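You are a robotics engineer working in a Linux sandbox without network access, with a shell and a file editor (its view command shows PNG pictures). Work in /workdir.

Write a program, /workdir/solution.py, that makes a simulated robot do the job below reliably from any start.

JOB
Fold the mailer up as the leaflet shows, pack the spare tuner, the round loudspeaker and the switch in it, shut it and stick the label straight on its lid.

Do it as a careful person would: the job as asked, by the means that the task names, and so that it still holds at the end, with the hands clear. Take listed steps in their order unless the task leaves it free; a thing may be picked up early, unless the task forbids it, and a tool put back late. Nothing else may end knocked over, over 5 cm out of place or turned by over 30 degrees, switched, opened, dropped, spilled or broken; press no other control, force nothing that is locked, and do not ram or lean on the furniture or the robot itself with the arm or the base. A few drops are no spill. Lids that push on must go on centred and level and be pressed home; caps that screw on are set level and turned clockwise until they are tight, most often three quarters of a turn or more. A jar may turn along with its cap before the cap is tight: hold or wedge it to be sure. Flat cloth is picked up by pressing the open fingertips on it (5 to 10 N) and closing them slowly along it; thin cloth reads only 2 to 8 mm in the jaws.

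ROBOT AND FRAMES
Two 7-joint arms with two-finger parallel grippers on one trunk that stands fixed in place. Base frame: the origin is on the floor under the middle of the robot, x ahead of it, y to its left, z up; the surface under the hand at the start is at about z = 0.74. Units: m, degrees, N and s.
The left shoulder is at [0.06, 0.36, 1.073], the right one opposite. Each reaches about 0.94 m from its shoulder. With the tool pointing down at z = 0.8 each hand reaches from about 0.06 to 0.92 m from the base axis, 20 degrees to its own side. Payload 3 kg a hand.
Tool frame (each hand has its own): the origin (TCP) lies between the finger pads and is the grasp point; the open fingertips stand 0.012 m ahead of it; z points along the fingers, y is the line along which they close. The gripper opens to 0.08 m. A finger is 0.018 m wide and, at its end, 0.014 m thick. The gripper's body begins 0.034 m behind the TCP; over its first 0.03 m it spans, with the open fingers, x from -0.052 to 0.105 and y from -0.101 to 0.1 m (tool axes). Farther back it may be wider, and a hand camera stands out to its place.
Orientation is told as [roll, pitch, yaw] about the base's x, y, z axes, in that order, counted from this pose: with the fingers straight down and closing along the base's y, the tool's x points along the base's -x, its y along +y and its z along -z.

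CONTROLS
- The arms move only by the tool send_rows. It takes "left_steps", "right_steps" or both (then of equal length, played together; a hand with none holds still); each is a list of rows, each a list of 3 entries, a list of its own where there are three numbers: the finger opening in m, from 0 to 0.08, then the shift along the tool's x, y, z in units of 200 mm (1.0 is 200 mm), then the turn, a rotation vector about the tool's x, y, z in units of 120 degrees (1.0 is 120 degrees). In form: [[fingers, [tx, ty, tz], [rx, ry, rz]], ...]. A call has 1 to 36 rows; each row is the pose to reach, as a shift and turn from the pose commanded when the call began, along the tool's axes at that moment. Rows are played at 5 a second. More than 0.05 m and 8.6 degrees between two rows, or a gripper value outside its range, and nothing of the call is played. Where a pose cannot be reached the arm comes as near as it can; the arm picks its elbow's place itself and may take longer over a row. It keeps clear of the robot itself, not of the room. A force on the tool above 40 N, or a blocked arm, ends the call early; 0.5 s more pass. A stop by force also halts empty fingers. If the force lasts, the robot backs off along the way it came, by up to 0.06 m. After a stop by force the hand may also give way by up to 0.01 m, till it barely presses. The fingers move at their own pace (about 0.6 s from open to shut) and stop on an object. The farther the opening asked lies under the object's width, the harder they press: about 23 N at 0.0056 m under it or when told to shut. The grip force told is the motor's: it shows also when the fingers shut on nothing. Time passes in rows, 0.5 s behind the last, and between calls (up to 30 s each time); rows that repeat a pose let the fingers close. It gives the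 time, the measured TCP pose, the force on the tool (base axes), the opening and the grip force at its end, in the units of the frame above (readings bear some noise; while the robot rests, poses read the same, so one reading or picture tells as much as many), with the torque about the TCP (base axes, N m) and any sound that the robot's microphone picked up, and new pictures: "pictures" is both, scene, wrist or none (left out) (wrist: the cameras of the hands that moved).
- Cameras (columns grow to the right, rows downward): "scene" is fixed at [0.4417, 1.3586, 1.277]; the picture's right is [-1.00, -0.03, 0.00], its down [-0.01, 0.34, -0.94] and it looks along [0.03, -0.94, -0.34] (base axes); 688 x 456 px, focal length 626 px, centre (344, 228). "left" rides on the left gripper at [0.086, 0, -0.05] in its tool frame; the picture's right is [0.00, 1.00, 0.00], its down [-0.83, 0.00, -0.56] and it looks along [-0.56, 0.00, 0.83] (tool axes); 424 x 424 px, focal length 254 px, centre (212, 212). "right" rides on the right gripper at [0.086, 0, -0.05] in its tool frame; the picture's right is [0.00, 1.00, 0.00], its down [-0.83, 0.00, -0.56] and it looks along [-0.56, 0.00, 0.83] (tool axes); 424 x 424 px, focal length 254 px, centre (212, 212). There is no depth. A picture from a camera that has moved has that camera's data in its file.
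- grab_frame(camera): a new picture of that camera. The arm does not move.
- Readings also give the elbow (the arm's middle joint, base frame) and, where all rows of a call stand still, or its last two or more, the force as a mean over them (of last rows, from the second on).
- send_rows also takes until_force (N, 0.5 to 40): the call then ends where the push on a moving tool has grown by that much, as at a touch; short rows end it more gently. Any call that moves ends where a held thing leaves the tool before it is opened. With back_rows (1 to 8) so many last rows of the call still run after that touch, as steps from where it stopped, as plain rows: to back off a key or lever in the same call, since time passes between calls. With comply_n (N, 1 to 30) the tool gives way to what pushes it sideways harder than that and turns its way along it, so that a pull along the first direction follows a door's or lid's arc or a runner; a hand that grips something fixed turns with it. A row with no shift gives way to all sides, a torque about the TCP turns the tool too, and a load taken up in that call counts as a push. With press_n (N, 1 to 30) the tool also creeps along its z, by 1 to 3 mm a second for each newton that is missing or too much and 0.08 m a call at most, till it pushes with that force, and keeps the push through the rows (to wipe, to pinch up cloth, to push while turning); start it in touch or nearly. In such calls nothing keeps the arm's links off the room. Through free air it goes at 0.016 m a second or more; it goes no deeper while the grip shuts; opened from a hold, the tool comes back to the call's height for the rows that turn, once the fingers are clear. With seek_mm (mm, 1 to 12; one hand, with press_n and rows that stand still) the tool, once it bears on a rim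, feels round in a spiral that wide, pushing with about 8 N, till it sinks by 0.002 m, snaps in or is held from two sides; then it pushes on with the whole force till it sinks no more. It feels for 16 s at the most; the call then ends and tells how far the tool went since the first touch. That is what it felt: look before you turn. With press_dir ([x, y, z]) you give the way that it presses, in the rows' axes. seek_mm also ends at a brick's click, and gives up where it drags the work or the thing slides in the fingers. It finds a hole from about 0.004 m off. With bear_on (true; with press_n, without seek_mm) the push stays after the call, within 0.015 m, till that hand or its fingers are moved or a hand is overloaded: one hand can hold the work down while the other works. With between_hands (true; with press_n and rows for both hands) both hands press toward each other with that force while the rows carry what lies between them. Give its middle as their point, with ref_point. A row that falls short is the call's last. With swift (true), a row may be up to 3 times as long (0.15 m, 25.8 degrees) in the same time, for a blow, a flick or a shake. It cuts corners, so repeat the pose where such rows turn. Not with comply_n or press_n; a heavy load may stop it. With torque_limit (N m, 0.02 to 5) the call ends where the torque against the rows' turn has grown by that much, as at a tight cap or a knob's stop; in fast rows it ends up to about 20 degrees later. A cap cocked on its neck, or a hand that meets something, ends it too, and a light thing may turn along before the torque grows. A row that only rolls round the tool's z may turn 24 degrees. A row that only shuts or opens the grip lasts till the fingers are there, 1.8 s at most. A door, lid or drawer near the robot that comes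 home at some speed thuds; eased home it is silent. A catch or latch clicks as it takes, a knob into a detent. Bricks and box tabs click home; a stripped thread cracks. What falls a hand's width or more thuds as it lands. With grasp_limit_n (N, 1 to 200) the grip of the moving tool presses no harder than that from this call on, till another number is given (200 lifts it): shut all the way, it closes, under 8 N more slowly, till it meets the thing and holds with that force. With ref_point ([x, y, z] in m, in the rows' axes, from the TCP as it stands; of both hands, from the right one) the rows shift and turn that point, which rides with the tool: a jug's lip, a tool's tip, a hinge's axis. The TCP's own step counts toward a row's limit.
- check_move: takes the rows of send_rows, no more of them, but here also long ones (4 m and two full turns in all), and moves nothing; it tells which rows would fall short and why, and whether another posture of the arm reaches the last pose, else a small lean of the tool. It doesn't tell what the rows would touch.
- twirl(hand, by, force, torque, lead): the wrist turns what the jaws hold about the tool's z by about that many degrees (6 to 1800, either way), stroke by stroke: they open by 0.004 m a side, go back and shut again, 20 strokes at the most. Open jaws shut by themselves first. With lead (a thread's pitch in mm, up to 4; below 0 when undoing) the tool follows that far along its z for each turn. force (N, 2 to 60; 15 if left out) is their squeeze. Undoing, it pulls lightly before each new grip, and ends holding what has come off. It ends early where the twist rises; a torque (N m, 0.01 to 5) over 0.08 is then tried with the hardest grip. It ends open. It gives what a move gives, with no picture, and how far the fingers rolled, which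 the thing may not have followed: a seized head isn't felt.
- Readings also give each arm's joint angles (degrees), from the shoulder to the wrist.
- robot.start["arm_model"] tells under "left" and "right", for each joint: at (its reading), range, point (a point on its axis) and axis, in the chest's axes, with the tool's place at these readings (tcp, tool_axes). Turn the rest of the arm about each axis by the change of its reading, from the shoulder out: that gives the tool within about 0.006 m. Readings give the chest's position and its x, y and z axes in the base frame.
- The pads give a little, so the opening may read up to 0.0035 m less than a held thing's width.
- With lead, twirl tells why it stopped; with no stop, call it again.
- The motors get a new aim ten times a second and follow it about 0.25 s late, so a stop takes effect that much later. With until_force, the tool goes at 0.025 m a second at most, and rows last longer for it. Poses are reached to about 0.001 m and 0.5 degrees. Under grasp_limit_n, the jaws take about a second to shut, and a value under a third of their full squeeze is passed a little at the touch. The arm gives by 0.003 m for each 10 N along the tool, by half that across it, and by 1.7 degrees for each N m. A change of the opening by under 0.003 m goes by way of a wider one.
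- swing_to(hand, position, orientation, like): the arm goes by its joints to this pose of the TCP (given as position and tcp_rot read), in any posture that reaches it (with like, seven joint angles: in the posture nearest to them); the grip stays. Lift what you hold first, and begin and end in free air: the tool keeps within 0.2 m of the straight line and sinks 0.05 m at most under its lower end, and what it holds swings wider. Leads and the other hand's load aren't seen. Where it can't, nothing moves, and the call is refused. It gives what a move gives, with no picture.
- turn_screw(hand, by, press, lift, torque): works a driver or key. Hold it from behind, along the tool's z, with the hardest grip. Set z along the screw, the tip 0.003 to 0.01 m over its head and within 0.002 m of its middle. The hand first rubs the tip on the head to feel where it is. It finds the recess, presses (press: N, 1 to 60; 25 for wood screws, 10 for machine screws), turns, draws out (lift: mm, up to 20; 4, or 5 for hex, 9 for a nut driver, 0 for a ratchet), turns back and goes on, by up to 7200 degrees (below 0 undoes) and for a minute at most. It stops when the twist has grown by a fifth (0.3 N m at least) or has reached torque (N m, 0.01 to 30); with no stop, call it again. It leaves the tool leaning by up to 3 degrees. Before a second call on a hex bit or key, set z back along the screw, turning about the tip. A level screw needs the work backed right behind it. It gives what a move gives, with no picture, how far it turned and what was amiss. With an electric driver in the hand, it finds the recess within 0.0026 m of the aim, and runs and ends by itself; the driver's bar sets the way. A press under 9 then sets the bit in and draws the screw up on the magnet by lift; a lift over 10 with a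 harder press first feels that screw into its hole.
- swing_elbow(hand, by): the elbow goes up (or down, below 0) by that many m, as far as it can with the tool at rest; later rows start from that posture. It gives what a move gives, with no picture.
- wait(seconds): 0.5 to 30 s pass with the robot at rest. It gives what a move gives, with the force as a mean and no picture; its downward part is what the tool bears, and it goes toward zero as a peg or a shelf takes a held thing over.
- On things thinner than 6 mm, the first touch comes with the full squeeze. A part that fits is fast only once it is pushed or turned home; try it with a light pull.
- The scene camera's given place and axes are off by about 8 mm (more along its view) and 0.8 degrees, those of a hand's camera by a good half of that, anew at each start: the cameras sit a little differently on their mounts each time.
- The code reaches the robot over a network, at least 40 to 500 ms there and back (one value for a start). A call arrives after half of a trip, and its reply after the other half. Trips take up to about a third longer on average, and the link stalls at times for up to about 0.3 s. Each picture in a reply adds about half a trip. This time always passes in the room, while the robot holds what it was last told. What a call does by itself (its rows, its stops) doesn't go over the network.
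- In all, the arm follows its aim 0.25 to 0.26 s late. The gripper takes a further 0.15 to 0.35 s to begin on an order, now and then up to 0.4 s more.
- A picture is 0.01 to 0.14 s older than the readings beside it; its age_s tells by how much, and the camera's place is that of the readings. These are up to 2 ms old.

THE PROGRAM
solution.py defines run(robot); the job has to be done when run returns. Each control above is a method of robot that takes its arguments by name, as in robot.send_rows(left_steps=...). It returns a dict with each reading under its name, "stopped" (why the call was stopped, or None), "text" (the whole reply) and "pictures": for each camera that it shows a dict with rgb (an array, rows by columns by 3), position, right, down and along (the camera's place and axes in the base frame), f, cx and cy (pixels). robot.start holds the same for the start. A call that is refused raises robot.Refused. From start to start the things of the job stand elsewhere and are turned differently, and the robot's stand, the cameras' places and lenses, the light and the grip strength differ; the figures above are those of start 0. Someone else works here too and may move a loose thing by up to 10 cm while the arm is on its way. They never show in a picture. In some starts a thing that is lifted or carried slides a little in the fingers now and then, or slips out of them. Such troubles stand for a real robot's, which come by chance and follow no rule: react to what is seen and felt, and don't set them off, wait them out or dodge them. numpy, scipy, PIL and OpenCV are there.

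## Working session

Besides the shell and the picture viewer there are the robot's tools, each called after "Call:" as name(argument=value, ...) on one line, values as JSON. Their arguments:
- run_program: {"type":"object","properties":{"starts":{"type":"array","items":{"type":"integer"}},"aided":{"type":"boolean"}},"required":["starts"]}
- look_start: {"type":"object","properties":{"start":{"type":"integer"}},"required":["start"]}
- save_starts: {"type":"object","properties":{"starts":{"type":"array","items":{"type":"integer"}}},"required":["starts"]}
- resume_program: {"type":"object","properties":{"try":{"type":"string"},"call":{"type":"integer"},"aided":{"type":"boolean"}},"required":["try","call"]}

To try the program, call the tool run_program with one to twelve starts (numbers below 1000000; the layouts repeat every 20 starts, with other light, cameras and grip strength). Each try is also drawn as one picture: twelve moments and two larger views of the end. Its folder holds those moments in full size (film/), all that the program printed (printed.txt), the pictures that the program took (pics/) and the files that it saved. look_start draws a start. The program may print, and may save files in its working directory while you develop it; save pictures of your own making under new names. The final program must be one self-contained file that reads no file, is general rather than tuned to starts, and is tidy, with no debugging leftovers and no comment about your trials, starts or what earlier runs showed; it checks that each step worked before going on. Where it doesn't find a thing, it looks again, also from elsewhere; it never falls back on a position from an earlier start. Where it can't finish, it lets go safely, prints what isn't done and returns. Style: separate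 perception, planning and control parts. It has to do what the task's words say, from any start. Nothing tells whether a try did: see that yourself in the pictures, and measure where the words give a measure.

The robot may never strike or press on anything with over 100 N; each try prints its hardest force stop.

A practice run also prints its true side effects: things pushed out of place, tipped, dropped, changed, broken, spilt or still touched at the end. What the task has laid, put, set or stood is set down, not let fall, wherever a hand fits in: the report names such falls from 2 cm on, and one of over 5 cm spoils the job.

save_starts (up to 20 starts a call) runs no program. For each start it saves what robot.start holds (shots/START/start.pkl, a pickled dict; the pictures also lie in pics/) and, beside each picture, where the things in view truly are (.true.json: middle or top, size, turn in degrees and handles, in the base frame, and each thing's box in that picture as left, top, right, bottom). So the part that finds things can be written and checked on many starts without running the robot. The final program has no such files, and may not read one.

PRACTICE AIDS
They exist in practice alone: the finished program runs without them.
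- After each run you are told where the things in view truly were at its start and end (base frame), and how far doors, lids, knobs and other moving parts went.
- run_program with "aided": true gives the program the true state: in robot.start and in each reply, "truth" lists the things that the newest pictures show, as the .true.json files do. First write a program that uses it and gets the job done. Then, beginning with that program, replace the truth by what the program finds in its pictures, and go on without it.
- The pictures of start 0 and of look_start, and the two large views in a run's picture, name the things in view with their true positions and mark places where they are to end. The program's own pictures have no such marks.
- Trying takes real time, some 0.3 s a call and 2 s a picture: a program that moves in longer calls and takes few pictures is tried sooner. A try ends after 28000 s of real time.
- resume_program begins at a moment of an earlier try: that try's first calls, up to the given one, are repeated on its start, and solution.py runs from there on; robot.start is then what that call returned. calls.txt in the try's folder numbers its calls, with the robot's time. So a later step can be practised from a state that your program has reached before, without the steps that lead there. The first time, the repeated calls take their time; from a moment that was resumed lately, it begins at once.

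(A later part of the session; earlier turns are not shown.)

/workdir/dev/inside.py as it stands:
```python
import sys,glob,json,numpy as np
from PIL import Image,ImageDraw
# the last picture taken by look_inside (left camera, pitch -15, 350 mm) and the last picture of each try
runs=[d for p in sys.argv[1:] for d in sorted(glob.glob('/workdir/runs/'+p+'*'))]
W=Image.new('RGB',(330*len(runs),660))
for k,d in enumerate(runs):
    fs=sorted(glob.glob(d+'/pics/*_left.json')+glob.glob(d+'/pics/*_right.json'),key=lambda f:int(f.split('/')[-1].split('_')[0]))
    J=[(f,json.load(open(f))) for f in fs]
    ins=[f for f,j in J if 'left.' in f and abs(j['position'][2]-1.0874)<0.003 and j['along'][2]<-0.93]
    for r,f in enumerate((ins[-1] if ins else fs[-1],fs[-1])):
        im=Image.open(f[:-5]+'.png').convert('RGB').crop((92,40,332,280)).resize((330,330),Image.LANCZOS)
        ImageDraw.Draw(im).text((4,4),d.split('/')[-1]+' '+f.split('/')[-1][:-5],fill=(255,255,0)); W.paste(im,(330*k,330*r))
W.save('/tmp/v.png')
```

Call:
run_program(starts=[120,122,127,133])

```text
start 120: the program ran to its end; ended at 1699 s after 758 calls; force stops 0; side effects: none; picture: runs/096_start120/film.png
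truly, at the start (base frame, m): mailer middle [0.497, 0.007, 0.741], turned 40.0 degrees; spare tuner middle [0.531, 0.332, 0.753], turned -83.0 degrees; mailer inside top [0.495, 0.01, 0.743], turned 40.0 degrees; round loudspeaker middle [0.517, 0.411, 0.757], turned -173.0 degrees; switch middle [0.507, 0.491, 0.755], turned -173.0 degrees; label middle [0.452, -0.247, 0.815], turned -80.0 degrees; order board middle [0.517, 0.411, 0.743], turned -173.0 degrees; mailer leaflet middle [0.826, -0.028, 0.873], turned -106.0 degrees; mailer front wall middle [0.55, -0.054, 0.741], turned to 0.0 degrees (shut 90.0, open 0.0); label feeder middle [0.502, -0.238, 0.777], turned -80.0 degrees; mailer right lid wing middle [0.47, 0.196, 0.741], turned to 0.0 degrees (shut 90.0, open 0.0); mailer right front ear middle [0.635, 0.02, 0.741], turned to -0.0 degrees (shut 90.0, open 0.0); mailer left front ear middle [0.463, -0.127, 0.741], turned to -0.0 degrees (shut 90.0, open 0.0); mailer tuck flap middle [0.344, 0.187, 0.741], turned to -0.0 degrees (shut 90.0, open 0.0); mailer right back ear middle [0.532, 0.141, 0.741], turned to 0.0 degrees (shut 90.0, open 0.0); mailer right outer wall middle [0.589, 0.086, 0.741], turned to -0.0 degrees (shut 90.0, open 0.0)
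truly, at the end (base frame, m): label middle [0.573, -0.05, 0.796], turned -97.0 degrees; mailer lid middle [0.578, -0.032, 0.794], turned to 92.8 degrees (shut 90.0, open 0.0); mailer right wall top middle [0.564, -0.121, 0.797], turned to 89.2 degrees (shut 90.0, open 0.0); mailer left wall top middle [0.589, 0.058, 0.796], turned to 90.6 degrees (shut 90.0, open 0.0); mailer back wall middle [0.629, -0.039, 0.769], turned to 89.7 degrees (shut 90.0, open 0.0); mailer right inner wall middle [0.564, -0.117, 0.77], turned to 90.0 degrees (shut 90.0, open 0.0); mailer tuck flap middle [0.527, -0.024, 0.768], turned to 86.5 degrees (shut 90.0, open 0.0); mailer front wall middle [0.523, -0.024, 0.769], turned to 89.4 degrees (shut 90.0, open 0.0); mailer right outer wall middle [0.563, -0.124, 0.769], turned to 89.5 degrees (shut 90.0, open 0.0); mailer left inner wall middle [0.588, 0.054, 0.769], turned to 88.6 degrees (shut 90.0, open 0.0); mailer left outer wall middle [0.589, 0.061, 0.769], turned to 89.5 degrees (shut 90.0, open 0.0); mailer leaflet middle [0.826, -0.028, 0.873], turned -106.0 degrees; label feeder middle [0.484, -0.237, 0.777], turned -68.0 degrees; order board middle [0.517, 0.411, 0.743], turned -173.0 degrees
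truly, parts that move: mailer front wall turns from 90 (shut) to 0 (open) degrees: 0 at the start, 0 to 139.7 on the way, 89.4 at the end; mailer right lid wing turns from 90 (shut) to 0 (open) degrees: 0 at the start, 0 to 157.8 on the way, 92.5 at the end; mailer right front ear turns from 90 (shut) to 0 (open) degrees: -0 at the start, -6.9 to 162.3 on the way, 89.5 at the end; mailer left front ear turns from 90 (shut) to 0 (open) degrees: -0 at the start, -1 to 162.9 on the way, 89.5 at the end; mailer tuck flap turns from 90 (shut) to 0 (open) degrees: -0 at the start, -0.9 to 109.5 on the way, 86.5 at the end; mailer right back ear turns from 90 (shut) to 0 (open) degrees: 0 at the start, -1.2 to 159.8 on the way, 89.5 at the end; mailer right outer wall turns from 90 (shut) to 0 (open) degrees: -0 at the start, -0 to 90.8 on the way, 89.5 at the end; mailer right wall top turns from 90 (shut) to 0 (open) degrees: 0 at the start, 0 to 91.9 on the way, 89.2 at the end

start 122: the program ran to its end; ended at 2034 s after 837 calls; force stops 0; side effects: none; picture: runs/096_start122/film.png
truly, at the start (base frame, m): mailer middle [0.314, -0.048, 0.741], turned -85.0 degrees; spare tuner middle [0.418, 0.311, 0.753], turned -145.0 degrees; mailer inside top [0.318, -0.048, 0.743], turned -85.0 degrees; round loudspeaker middle [0.481, 0.36, 0.757], turned 125.0 degrees; switch middle [0.546, 0.406, 0.755], turned 125.0 degrees; label middle [0.317, -0.341, 0.815], turned -92.0 degrees; mailer lid middle [0.473, -0.034, 0.741], turned to -0.0 degrees (shut 90.0, open 0.0); mailer tuck flap middle [0.549, -0.027, 0.741], turned to -0.0 degrees (shut 90.0, open 0.0); mailer right lid wing middle [0.484, -0.135, 0.741], turned to 0.0 degrees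 (shut 90.0, open 0.0); mailer back wall middle [0.395, -0.041, 0.741], turned to -0.0 degrees (shut 90.0, open 0.0); mailer left lid wing middle [0.465, 0.068, 0.741], turned to 0.0 degrees (shut 90.0, open 0.0); mailer right back ear middle [0.403, -0.154, 0.741], turned to 0.0 degrees (shut 90.0, open 0.0); order board middle [0.481, 0.36, 0.743], turned 125.0 degrees; mailer left back ear middle [0.383, 0.072, 0.741], turned to 0.0 degrees (shut 90.0, open 0.0); mailer leaflet middle [0.732, -0.135, 0.873], turned -92.0 degrees; mailer right outer wall middle [0.325, -0.169, 0.741], turned to -0.0 degrees (shut 90.0, open 0.0)
truly, at the end (base frame, m): label middle [0.493, -0.028, 0.796], turned -119.0 degrees; mailer lid middle [0.5, -0.016, 0.794], turned to 91.3 degrees (shut 90.0, open 0.0); mailer right wall top middle [0.457, -0.096, 0.796], turned to 92.0 degrees (shut 90.0, open 0.0); mailer left wall top middle [0.543, 0.063, 0.796], turned to 90.6 degrees (shut 90.0, open 0.0); mailer back wall middle [0.546, -0.041, 0.769], turned to 91.3 degrees (shut 90.0, open 0.0); mailer front wall middle [0.452, 0.009, 0.769], turned to 89.0 degrees (shut 90.0, open 0.0); mailer tuck flap middle [0.455, 0.008, 0.768], turned to 88.2 degrees (shut 90.0, open 0.0); mailer right inner wall middle [0.459, -0.092, 0.769], turned to 87.3 degrees (shut 90.0, open 0.0); mailer right outer wall middle [0.455, -0.099, 0.769], turned to 89.5 degrees (shut 90.0, open 0.0); mailer left inner wall middle [0.541, 0.06, 0.769], turned to 88.6 degrees (shut 90.0, open 0.0); mailer left outer wall middle [0.544, 0.066, 0.769], turned to 89.5 degrees (shut 90.0, open 0.0); mailer leaflet middle [0.732, -0.135, 0.873], turned -92.0 degrees; order board middle [0.481, 0.36, 0.743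], turned 125.0 degrees; label feeder middle [0.366, -0.342, 0.777], turned -92.0 degrees
truly, parts that move: mailer lid turns from 90 (shut) to 0 (open) degrees: -0 at the start, -1.2 to 91.4 on the way, 91.3 at the end; mailer tuck flap turns from 90 (shut) to 0 (open) degrees: -0 at the start, -0.7 to 111.5 on the way, 88.2 at the end; mailer right lid wing turns from 90 (shut) to 0 (open) degrees: 0 at the start, 0 to 158.8 on the way, 94 at the end; mailer back wall turns from 90 (shut) to 0 (open) degrees: -0 at the start, -0.1 to 91.4 on the way, 91.3 at the end; mailer left lid wing turns from 90 (shut) to 0 (open) degrees: 0 at the start, 0 to 161.5 on the way, 94.2 at the end; mailer right back ear turns from 90 (shut) to 0 (open) degrees: 0 at the start, -1.2 to 160.2 on the way, 89.5 at the end; mailer left back ear turns from 90 (shut) to 0 (open) degrees: 0 at the start, -3.4 to 160.6 on the way, 89.5 at the end; mailer right outer wall turns from 90 (shut) to 0 (open) degrees: -0 at the start, -0 to 90.7 on the way, 89.5 at the end
start the back crease: not as it should be: back wall

start 127: the program ran to its end; ended at 1691 s after 846 calls; force stops 0; side effects: none; picture: runs/096_start127/film.png
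truly, at the start (base frame, m): mailer middle [0.538, -0.096, 0.741], turned 34.0 degrees; spare tuner middle [0.58, 0.326, 0.753], turned 166.0 degrees; mailer inside top [0.536, -0.093, 0.743], turned 34.0 degrees; round loudspeaker middle [0.659, 0.311, 0.757], turned 76.0 degrees; switch middle [0.737, 0.293, 0.755], turned 76.0 degrees; label middle [0.454, -0.414, 0.815], turned -114.0 degrees; order board middle [0.659, 0.311, 0.743], turned 76.0 degrees; mailer left front ear middle [0.488, -0.225, 0.741], turned to -0.0 degrees (shut 90.0, open 0.0); mailer front wall middle [0.583, -0.163, 0.741], turned to 0.0 degrees (shut 90.0, open 0.0); mailer left outer wall middle [0.437, -0.163, 0.741], turned to -0.0 degrees (shut 90.0, open 0.0); mailer left wall top middle [0.411, -0.18, 0.741], turned to 0.0 degrees (shut 90.0, open 0.0); mailer right lid wing middle [0.534, 0.095, 0.741], turned to 0.0 degrees (shut 90.0, open 0.0); mailer left inner wall middle [0.386, -0.197, 0.741], turned to 0.0 degrees (shut 90.0, open 0.0); mailer left back ear middle [0.4, -0.092, 0.741], turned to 0.0 degrees (shut 90.0, open 0.0); mailer right front ear middle [0.676, -0.1, 0.741], turned to -0.0 degrees (shut 90.0, open 0.0); label feeder middle [0.5, -0.434, 0.777], turned -114.0 degrees
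truly, at the end (base frame, m): mailer middle [0.515, 0.041, 0.741], turned -89.0 degrees; label middle [0.514, 0.026, 0.796], turned -89.0 degrees; mailer lid middle [0.517, 0.042, 0.794], turned to 93.3 degrees (shut 90.0, open 0.0); mailer right wall top middle [0.517, -0.049, 0.796], turned to 91.5 degrees (shut 90.0, open 0.0); mailer left wall top middle [0.513, 0.132, 0.796], turned to 90.5 degrees (shut 90.0, open 0.0); mailer right lid wing middle [0.519, -0.038, 0.774], turned to 97.9 degrees (shut 90.0, open 0.0); mailer back wall middle [0.569, 0.043, 0.769], turned to 89.3 degrees (shut 90.0, open 0.0); mailer tuck flap middle [0.465, 0.04, 0.768], turned to 86.0 degrees (shut 90.0, open 0.0); mailer front wall middle [0.461, 0.04, 0.769], turned to 88.9 degrees (shut 90.0, open 0.0); mailer right inner wall middle [0.517, -0.045, 0.769], turned to 87.8 degrees (shut 90.0, open 0.0); mailer right outer wall middle [0.517, -0.052, 0.769], turned to 89.5 degrees (shut 90.0, open 0.0); mailer right front ear middle [0.486, -0.049, 0.768], turned to 89.4 degrees (shut 90.0, open 0.0); mailer left inner wall middle [0.513, 0.128, 0.769], turned to 88.7 degrees (shut 90.0, open 0.0); mailer left outer wall middle [0.513, 0.135, 0.769], turned to 89.5 degrees (shut 90.0, open 0.0); mailer left front ear middle [0.482, 0.131, 0.768], turned to 89.4 degrees (shut 90.0, open 0.0); label feeder middle [0.5, -0.434, 0.777], turned -114.0 degrees
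truly, parts that move: mailer left front ear turns from 90 (shut) to 0 (open) degrees: -0 at the start, -9.3 to 161.9 on the way, 89.4 at the end; mailer front wall turns from 90 (shut) to 0 (open) degrees: 0 at the start, 0 to 140.8 on the way, 88.9 at the end; mailer left outer wall turns from 90 (shut) to 0 (open) degrees: -0 at the start, -0 to 90.6 on the way, 89.5 at the end; mailer left wall top turns from 90 (shut) to 0 (open) degrees: 0 at the start, -0.2 to 98.7 on the way, 90.5 at the end; mailer right lid wing turns from 90 (shut) to 0 (open) degrees: 0 at the start, 0 to 165.7 on the way, 97.9 at the end; mailer left inner wall turns from 90 (shut) to 0 (open) degrees: 0 at the start, 0 to 108.7 on the way, 88.7 at the end; mailer left back ear turns from 90 (shut) to 0 (open) degrees: 0 at the start, -3.4 to 159.8 on the way, 89.5 at the end; mailer right front ear turns from 90 (shut) to 0 (open) degrees: -0 at the start, -1 to 163.3 on the way, 89.4 at the end
pack the third part: the left hand does not hold the switch

start 133: the program ran to its end; ended at 2068 s after 858 calls; force stops 0; side effects: none; picture: runs/096_start133/film.png
truly, at the start (base frame, m): mailer middle [0.425, -0.06, 0.741], turned -32.0 degrees; spare tuner middle [0.539, 0.335, 0.753], turned 172.0 degrees; mailer inside top [0.427, -0.057, 0.743], turned -32.0 degrees; round loudspeaker middle [0.619, 0.328, 0.757], turned 82.0 degrees; switch middle [0.698, 0.318, 0.755], turned 82.0 degrees; label middle [0.48, -0.377, 0.815], turned -61.0 degrees; mailer tuck flap middle [0.549, 0.141, 0.741], turned to -0.0 degrees (shut 90.0, open 0.0); order board middle [0.619, 0.328, 0.743], turned 82.0 degrees; mailer left lid wing middle [0.423, 0.13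, 0.741], turned to 0.0 degrees (shut 90.0, open 0.0); mailer lid middle [0.509, 0.076, 0.741], turned to -0.0 degrees (shut 90.0, open 0.0); mailer right outer wall middle [0.528, -0.124, 0.741], turned to -0.0 degrees (shut 90.0, open 0.0); mailer right wall top middle [0.554, -0.14, 0.741], turned to 0.0 degrees (shut 90.0, open 0.0); mailer right front ear middle [0.48, -0.188, 0.741], turned to -0.0 degrees (shut 90.0, open 0.0); mailer right inner wall middle [0.58, -0.156, 0.741], turned to 0.0 degrees (shut 90.0, open 0.0); mailer right back ear middle [0.563, -0.052, 0.741], turned to 0.0 degrees (shut 90.0, open 0.0); mailer front wall middle [0.383, -0.129, 0.741], turned to 0.0 degrees (shut 90.0, open 0.0)
truly, at the end (base frame, m): label middle [0.579, 0.105, 0.796], turned -80.0 degrees; mailer lid middle [0.579, 0.12, 0.794], turned to 92.5 degrees (shut 90.0, open 0.0); mailer right wall top middle [0.594, 0.031, 0.796], turned to 91.0 degrees (shut 90.0, open 0.0); mailer left wall top middle [0.561, 0.208, 0.796], turned to 90.8 degrees (shut 90.0, open 0.0); mailer right lid wing middle [0.594, 0.041, 0.774], turned to 94.4 degrees (shut 90.0, open 0.0); mailer back wall middle [0.63, 0.129, 0.769], turned to 90.0 degrees (shut 90.0, open 0.0); mailer tuck flap middle [0.528, 0.11, 0.768], turned to 86.8 degrees (shut 90.0, open 0.0); mailer front wall middle [0.525, 0.11, 0.769], turned to 88.9 degrees (shut 90.0, open 0.0); mailer right inner wall middle [0.594, 0.035, 0.769], turned to 88.3 degrees (shut 90.0, open 0.0); mailer right outer wall middle [0.595, 0.028, 0.769], turned to 89.5 degrees (shut 90.0, open 0.0); mailer left inner wall middle [0.562, 0.204, 0.769], turned to 88.5 degrees (shut 90.0, open 0.0); mailer left outer wall middle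 [0.56, 0.212, 0.769], turned to 89.5 degrees (shut 90.0, open 0.0); mailer left front ear middle [0.531, 0.202, 0.768], turned to 89.4 degrees (shut 90.0, open 0.0); label feeder middle [0.523, -0.353, 0.777], turned -61.0 degrees; mailer leaflet middle [0.836, -0.03, 0.873], turned -98.0 degrees; order board middle [0.619, 0.328, 0.743], turned 82.0 degrees
truly, parts that move: mailer tuck flap turns from 90 (shut) to 0 (open) degrees: -0 at the start, -0.5 to 109.1 on the way, 86.8 at the end; mailer left lid wing turns from 90 (shut) to 0 (open) degrees: 0 at the start, 0 to 161.1 on the way, 94.3 at the end; mailer lid turns from 90 (shut) to 0 (open) degrees: -0 at the start, -1 to 92.6 on the way, 92.5 at the end; mailer right outer wall turns from 90 (shut) to 0 (open) degrees: -0 at the start, -0 to 90.8 on the way, 89.5 at the end; mailer right wall top turns from 90 (shut) to 0 (open) degrees: 0 at the start, 0 to 94 on the way, 91 at the end; mailer right front ear turns from 90 (shut) to 0 (open) degrees: -0 at the start, -8.7 to 163.6 on the way, 89.4 at the end; mailer right inner wall turns from 90 (shut) to 0 (open) degrees: 0 at the start, 0 to 115.6 on the way, 88.3 at the end; mailer right back ear turns from 90 (shut) to 0 (open) degrees: 0 at the start, -1.2 to 159.6 on the way, 89.5 at the end
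```

```bash
cd /workdir; cmp solution.py /tmp/final_a.py && echo same; for s in 120 122 127 133; do echo == $s; cat runs/096_start$s/printed.txt | tail -8; done; python dev/inside.py 096
```

```text
same
== 120
== 122
start the back crease: not as it should be: back wall
== 127
pack the third part: the left hand does not hold the switch
== 133
```

View /tmp/v.png

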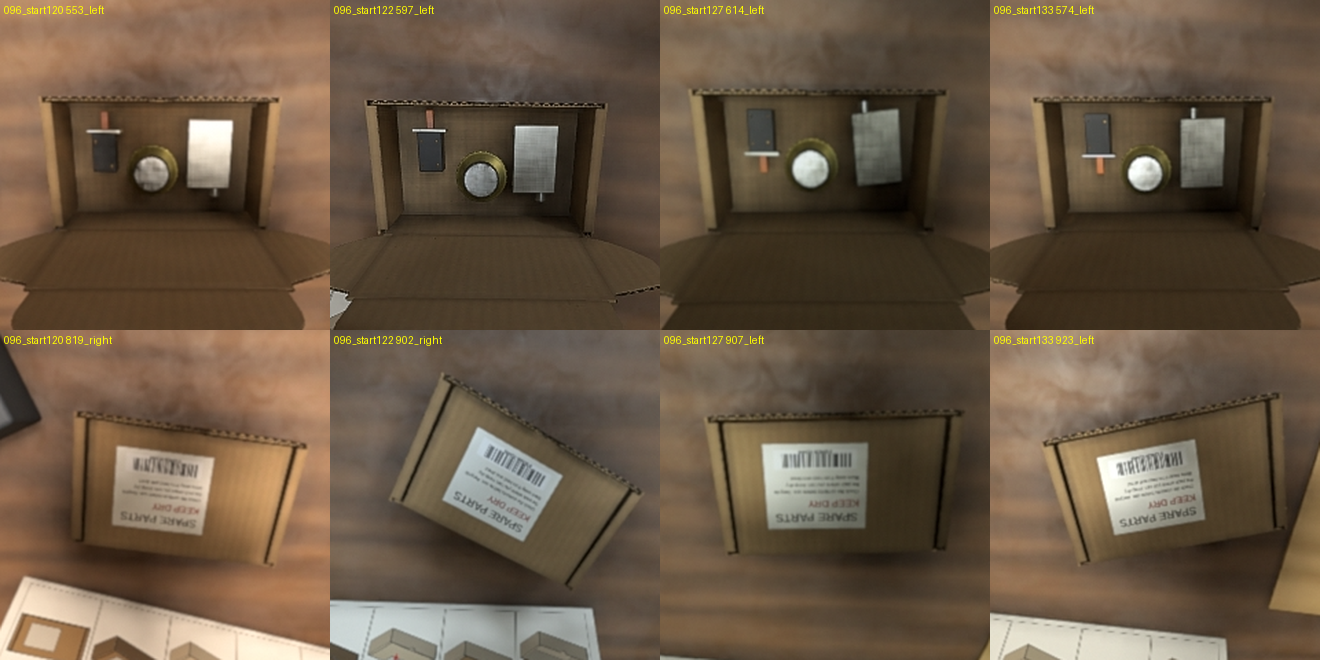

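View /workdir/runs/096_start120/film.png

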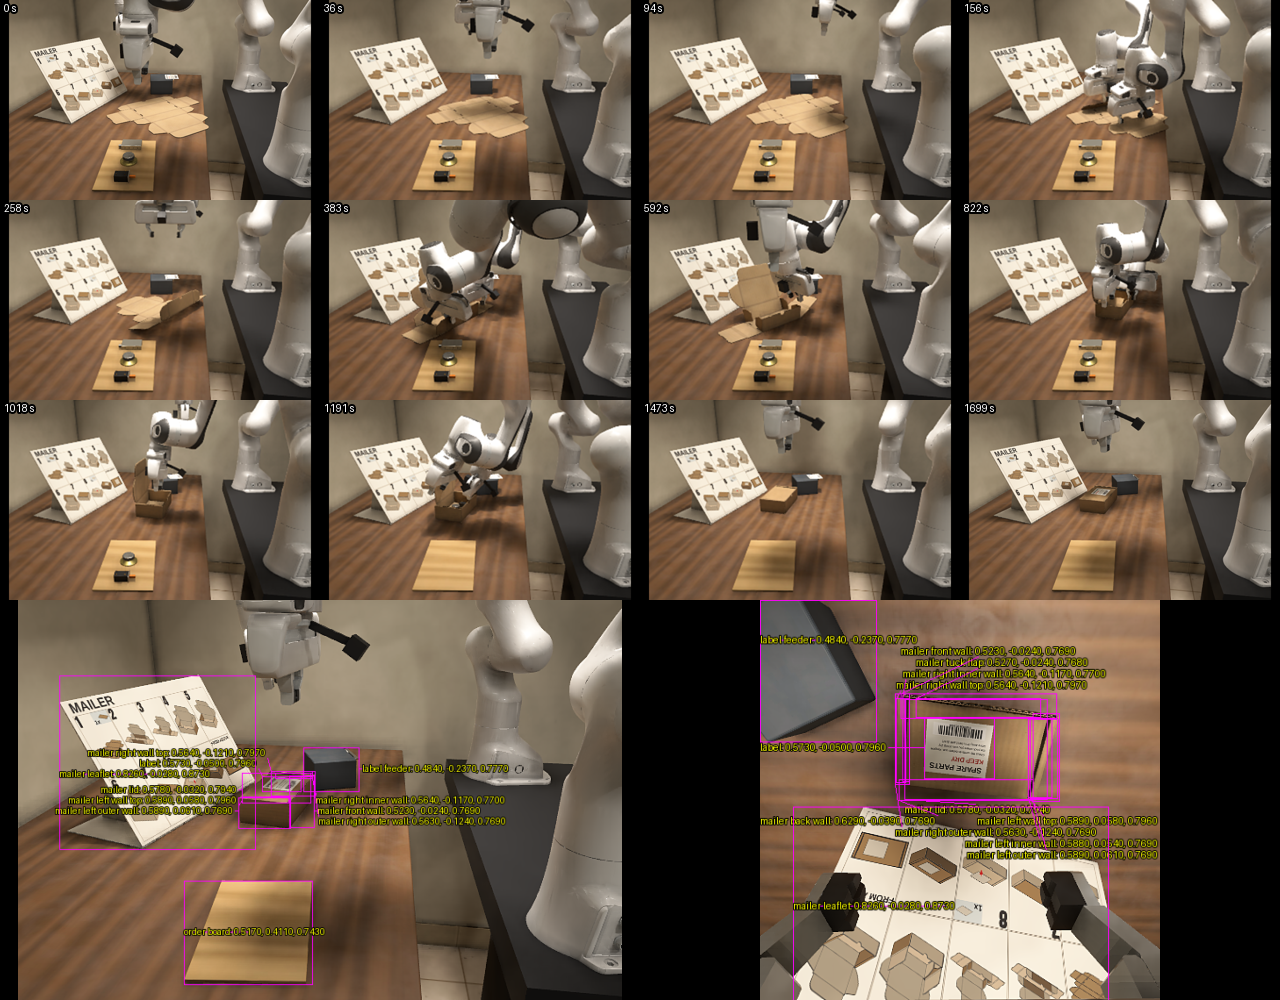

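```bash
cd /workdir; python - <<'E'
import math
for s,r,l,y in [(120,(.564,-.121),(.589,.058),-97),(122,(.457,-.096),(.543,.063),-119),(127,(.517,-.049),(.513,.132),-89),(133,(.594,.031),(.561,.208),-80)]:
    a=math.degrees(math.atan2(r[1]-l[1],r[0]-l[0])); print(s,'box axis %.1f label %d diff %.1f'%(a,y,y-a))
E
grep -nE "open\(|pickle|truth|imwrite|np\.load|\.json" solution.py | head; for d in runs/092_* runs/095_*; do echo == $d; tail -6 $d/printed.txt; done
```

```text
120 box axis -98.0 label -97 diff 1.0
122 box axis -118.4 label -119 diff -0.6
127 box axis -88.7 label -89 diff -0.3
133 box axis -79.4 label -80 diff -0.6
== runs/092_start105
== runs/092_start106
close the left side: not as it should be: left outer wall
pack the first part: the left hand does not hold the switch
pack the third part: the right hand does not hold the tuner
== runs/092_start109
close the right side: stopped in row 9 (right hand): the force on the tool passed its limit at 44 N (the readings are from after the stop); the commanded pose is now the measured one
close the right side: stopped in row 9 (right hand): the force on the tool passed its limit at 44 N (the readings are from after the stop); the commanded pose is now the measured one
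close the right side: stopped in row 10 (right hand): the force on the tool passed its limit at 46 N (the readings are from after the stop); the commanded pose is now the measured one
close the right side: stopped in row 10 (right hand): the force on the tool passed its limit at 44 N (the readings are from after the stop); the commanded pose is now the measured one
close the right side: stopped in row 9 (right hand): the force on the tool passed its limit at 46 N (the readings are from after the stop); the commanded pose is now the measured one
stopped, as six attempts failed; not done: close the right side, press the right side home, close the left side, press the left side home, press the right side down again, pack the first part, pack the second part, pack the third part, clear the sides for the wings, fold the left wing, fold the right wing, crease the tuck flap, shut the lid, press the lid home, stick the label on, press the label down
== runs/092_start118
== runs/095_start110
start the back crease: not as it should be: back wall
== runs/095_start111
raise the back wall: the right arm cannot follow its path from any posture
raise the back wall: the right arm cannot follow its path from any posture
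pack the second part: the left hand does not hold the loudspeaker
pack the second part: the left hand does not hold the loudspeaker
== runs/095_start116
pack the third part: stopped in row 7 (left hand): the force on the tool changed by as much as was asked; the commanded pose now lies on the row's line, as far along as the tool got
== runs/095_start129
start the back crease: not as it should be: back wall
```

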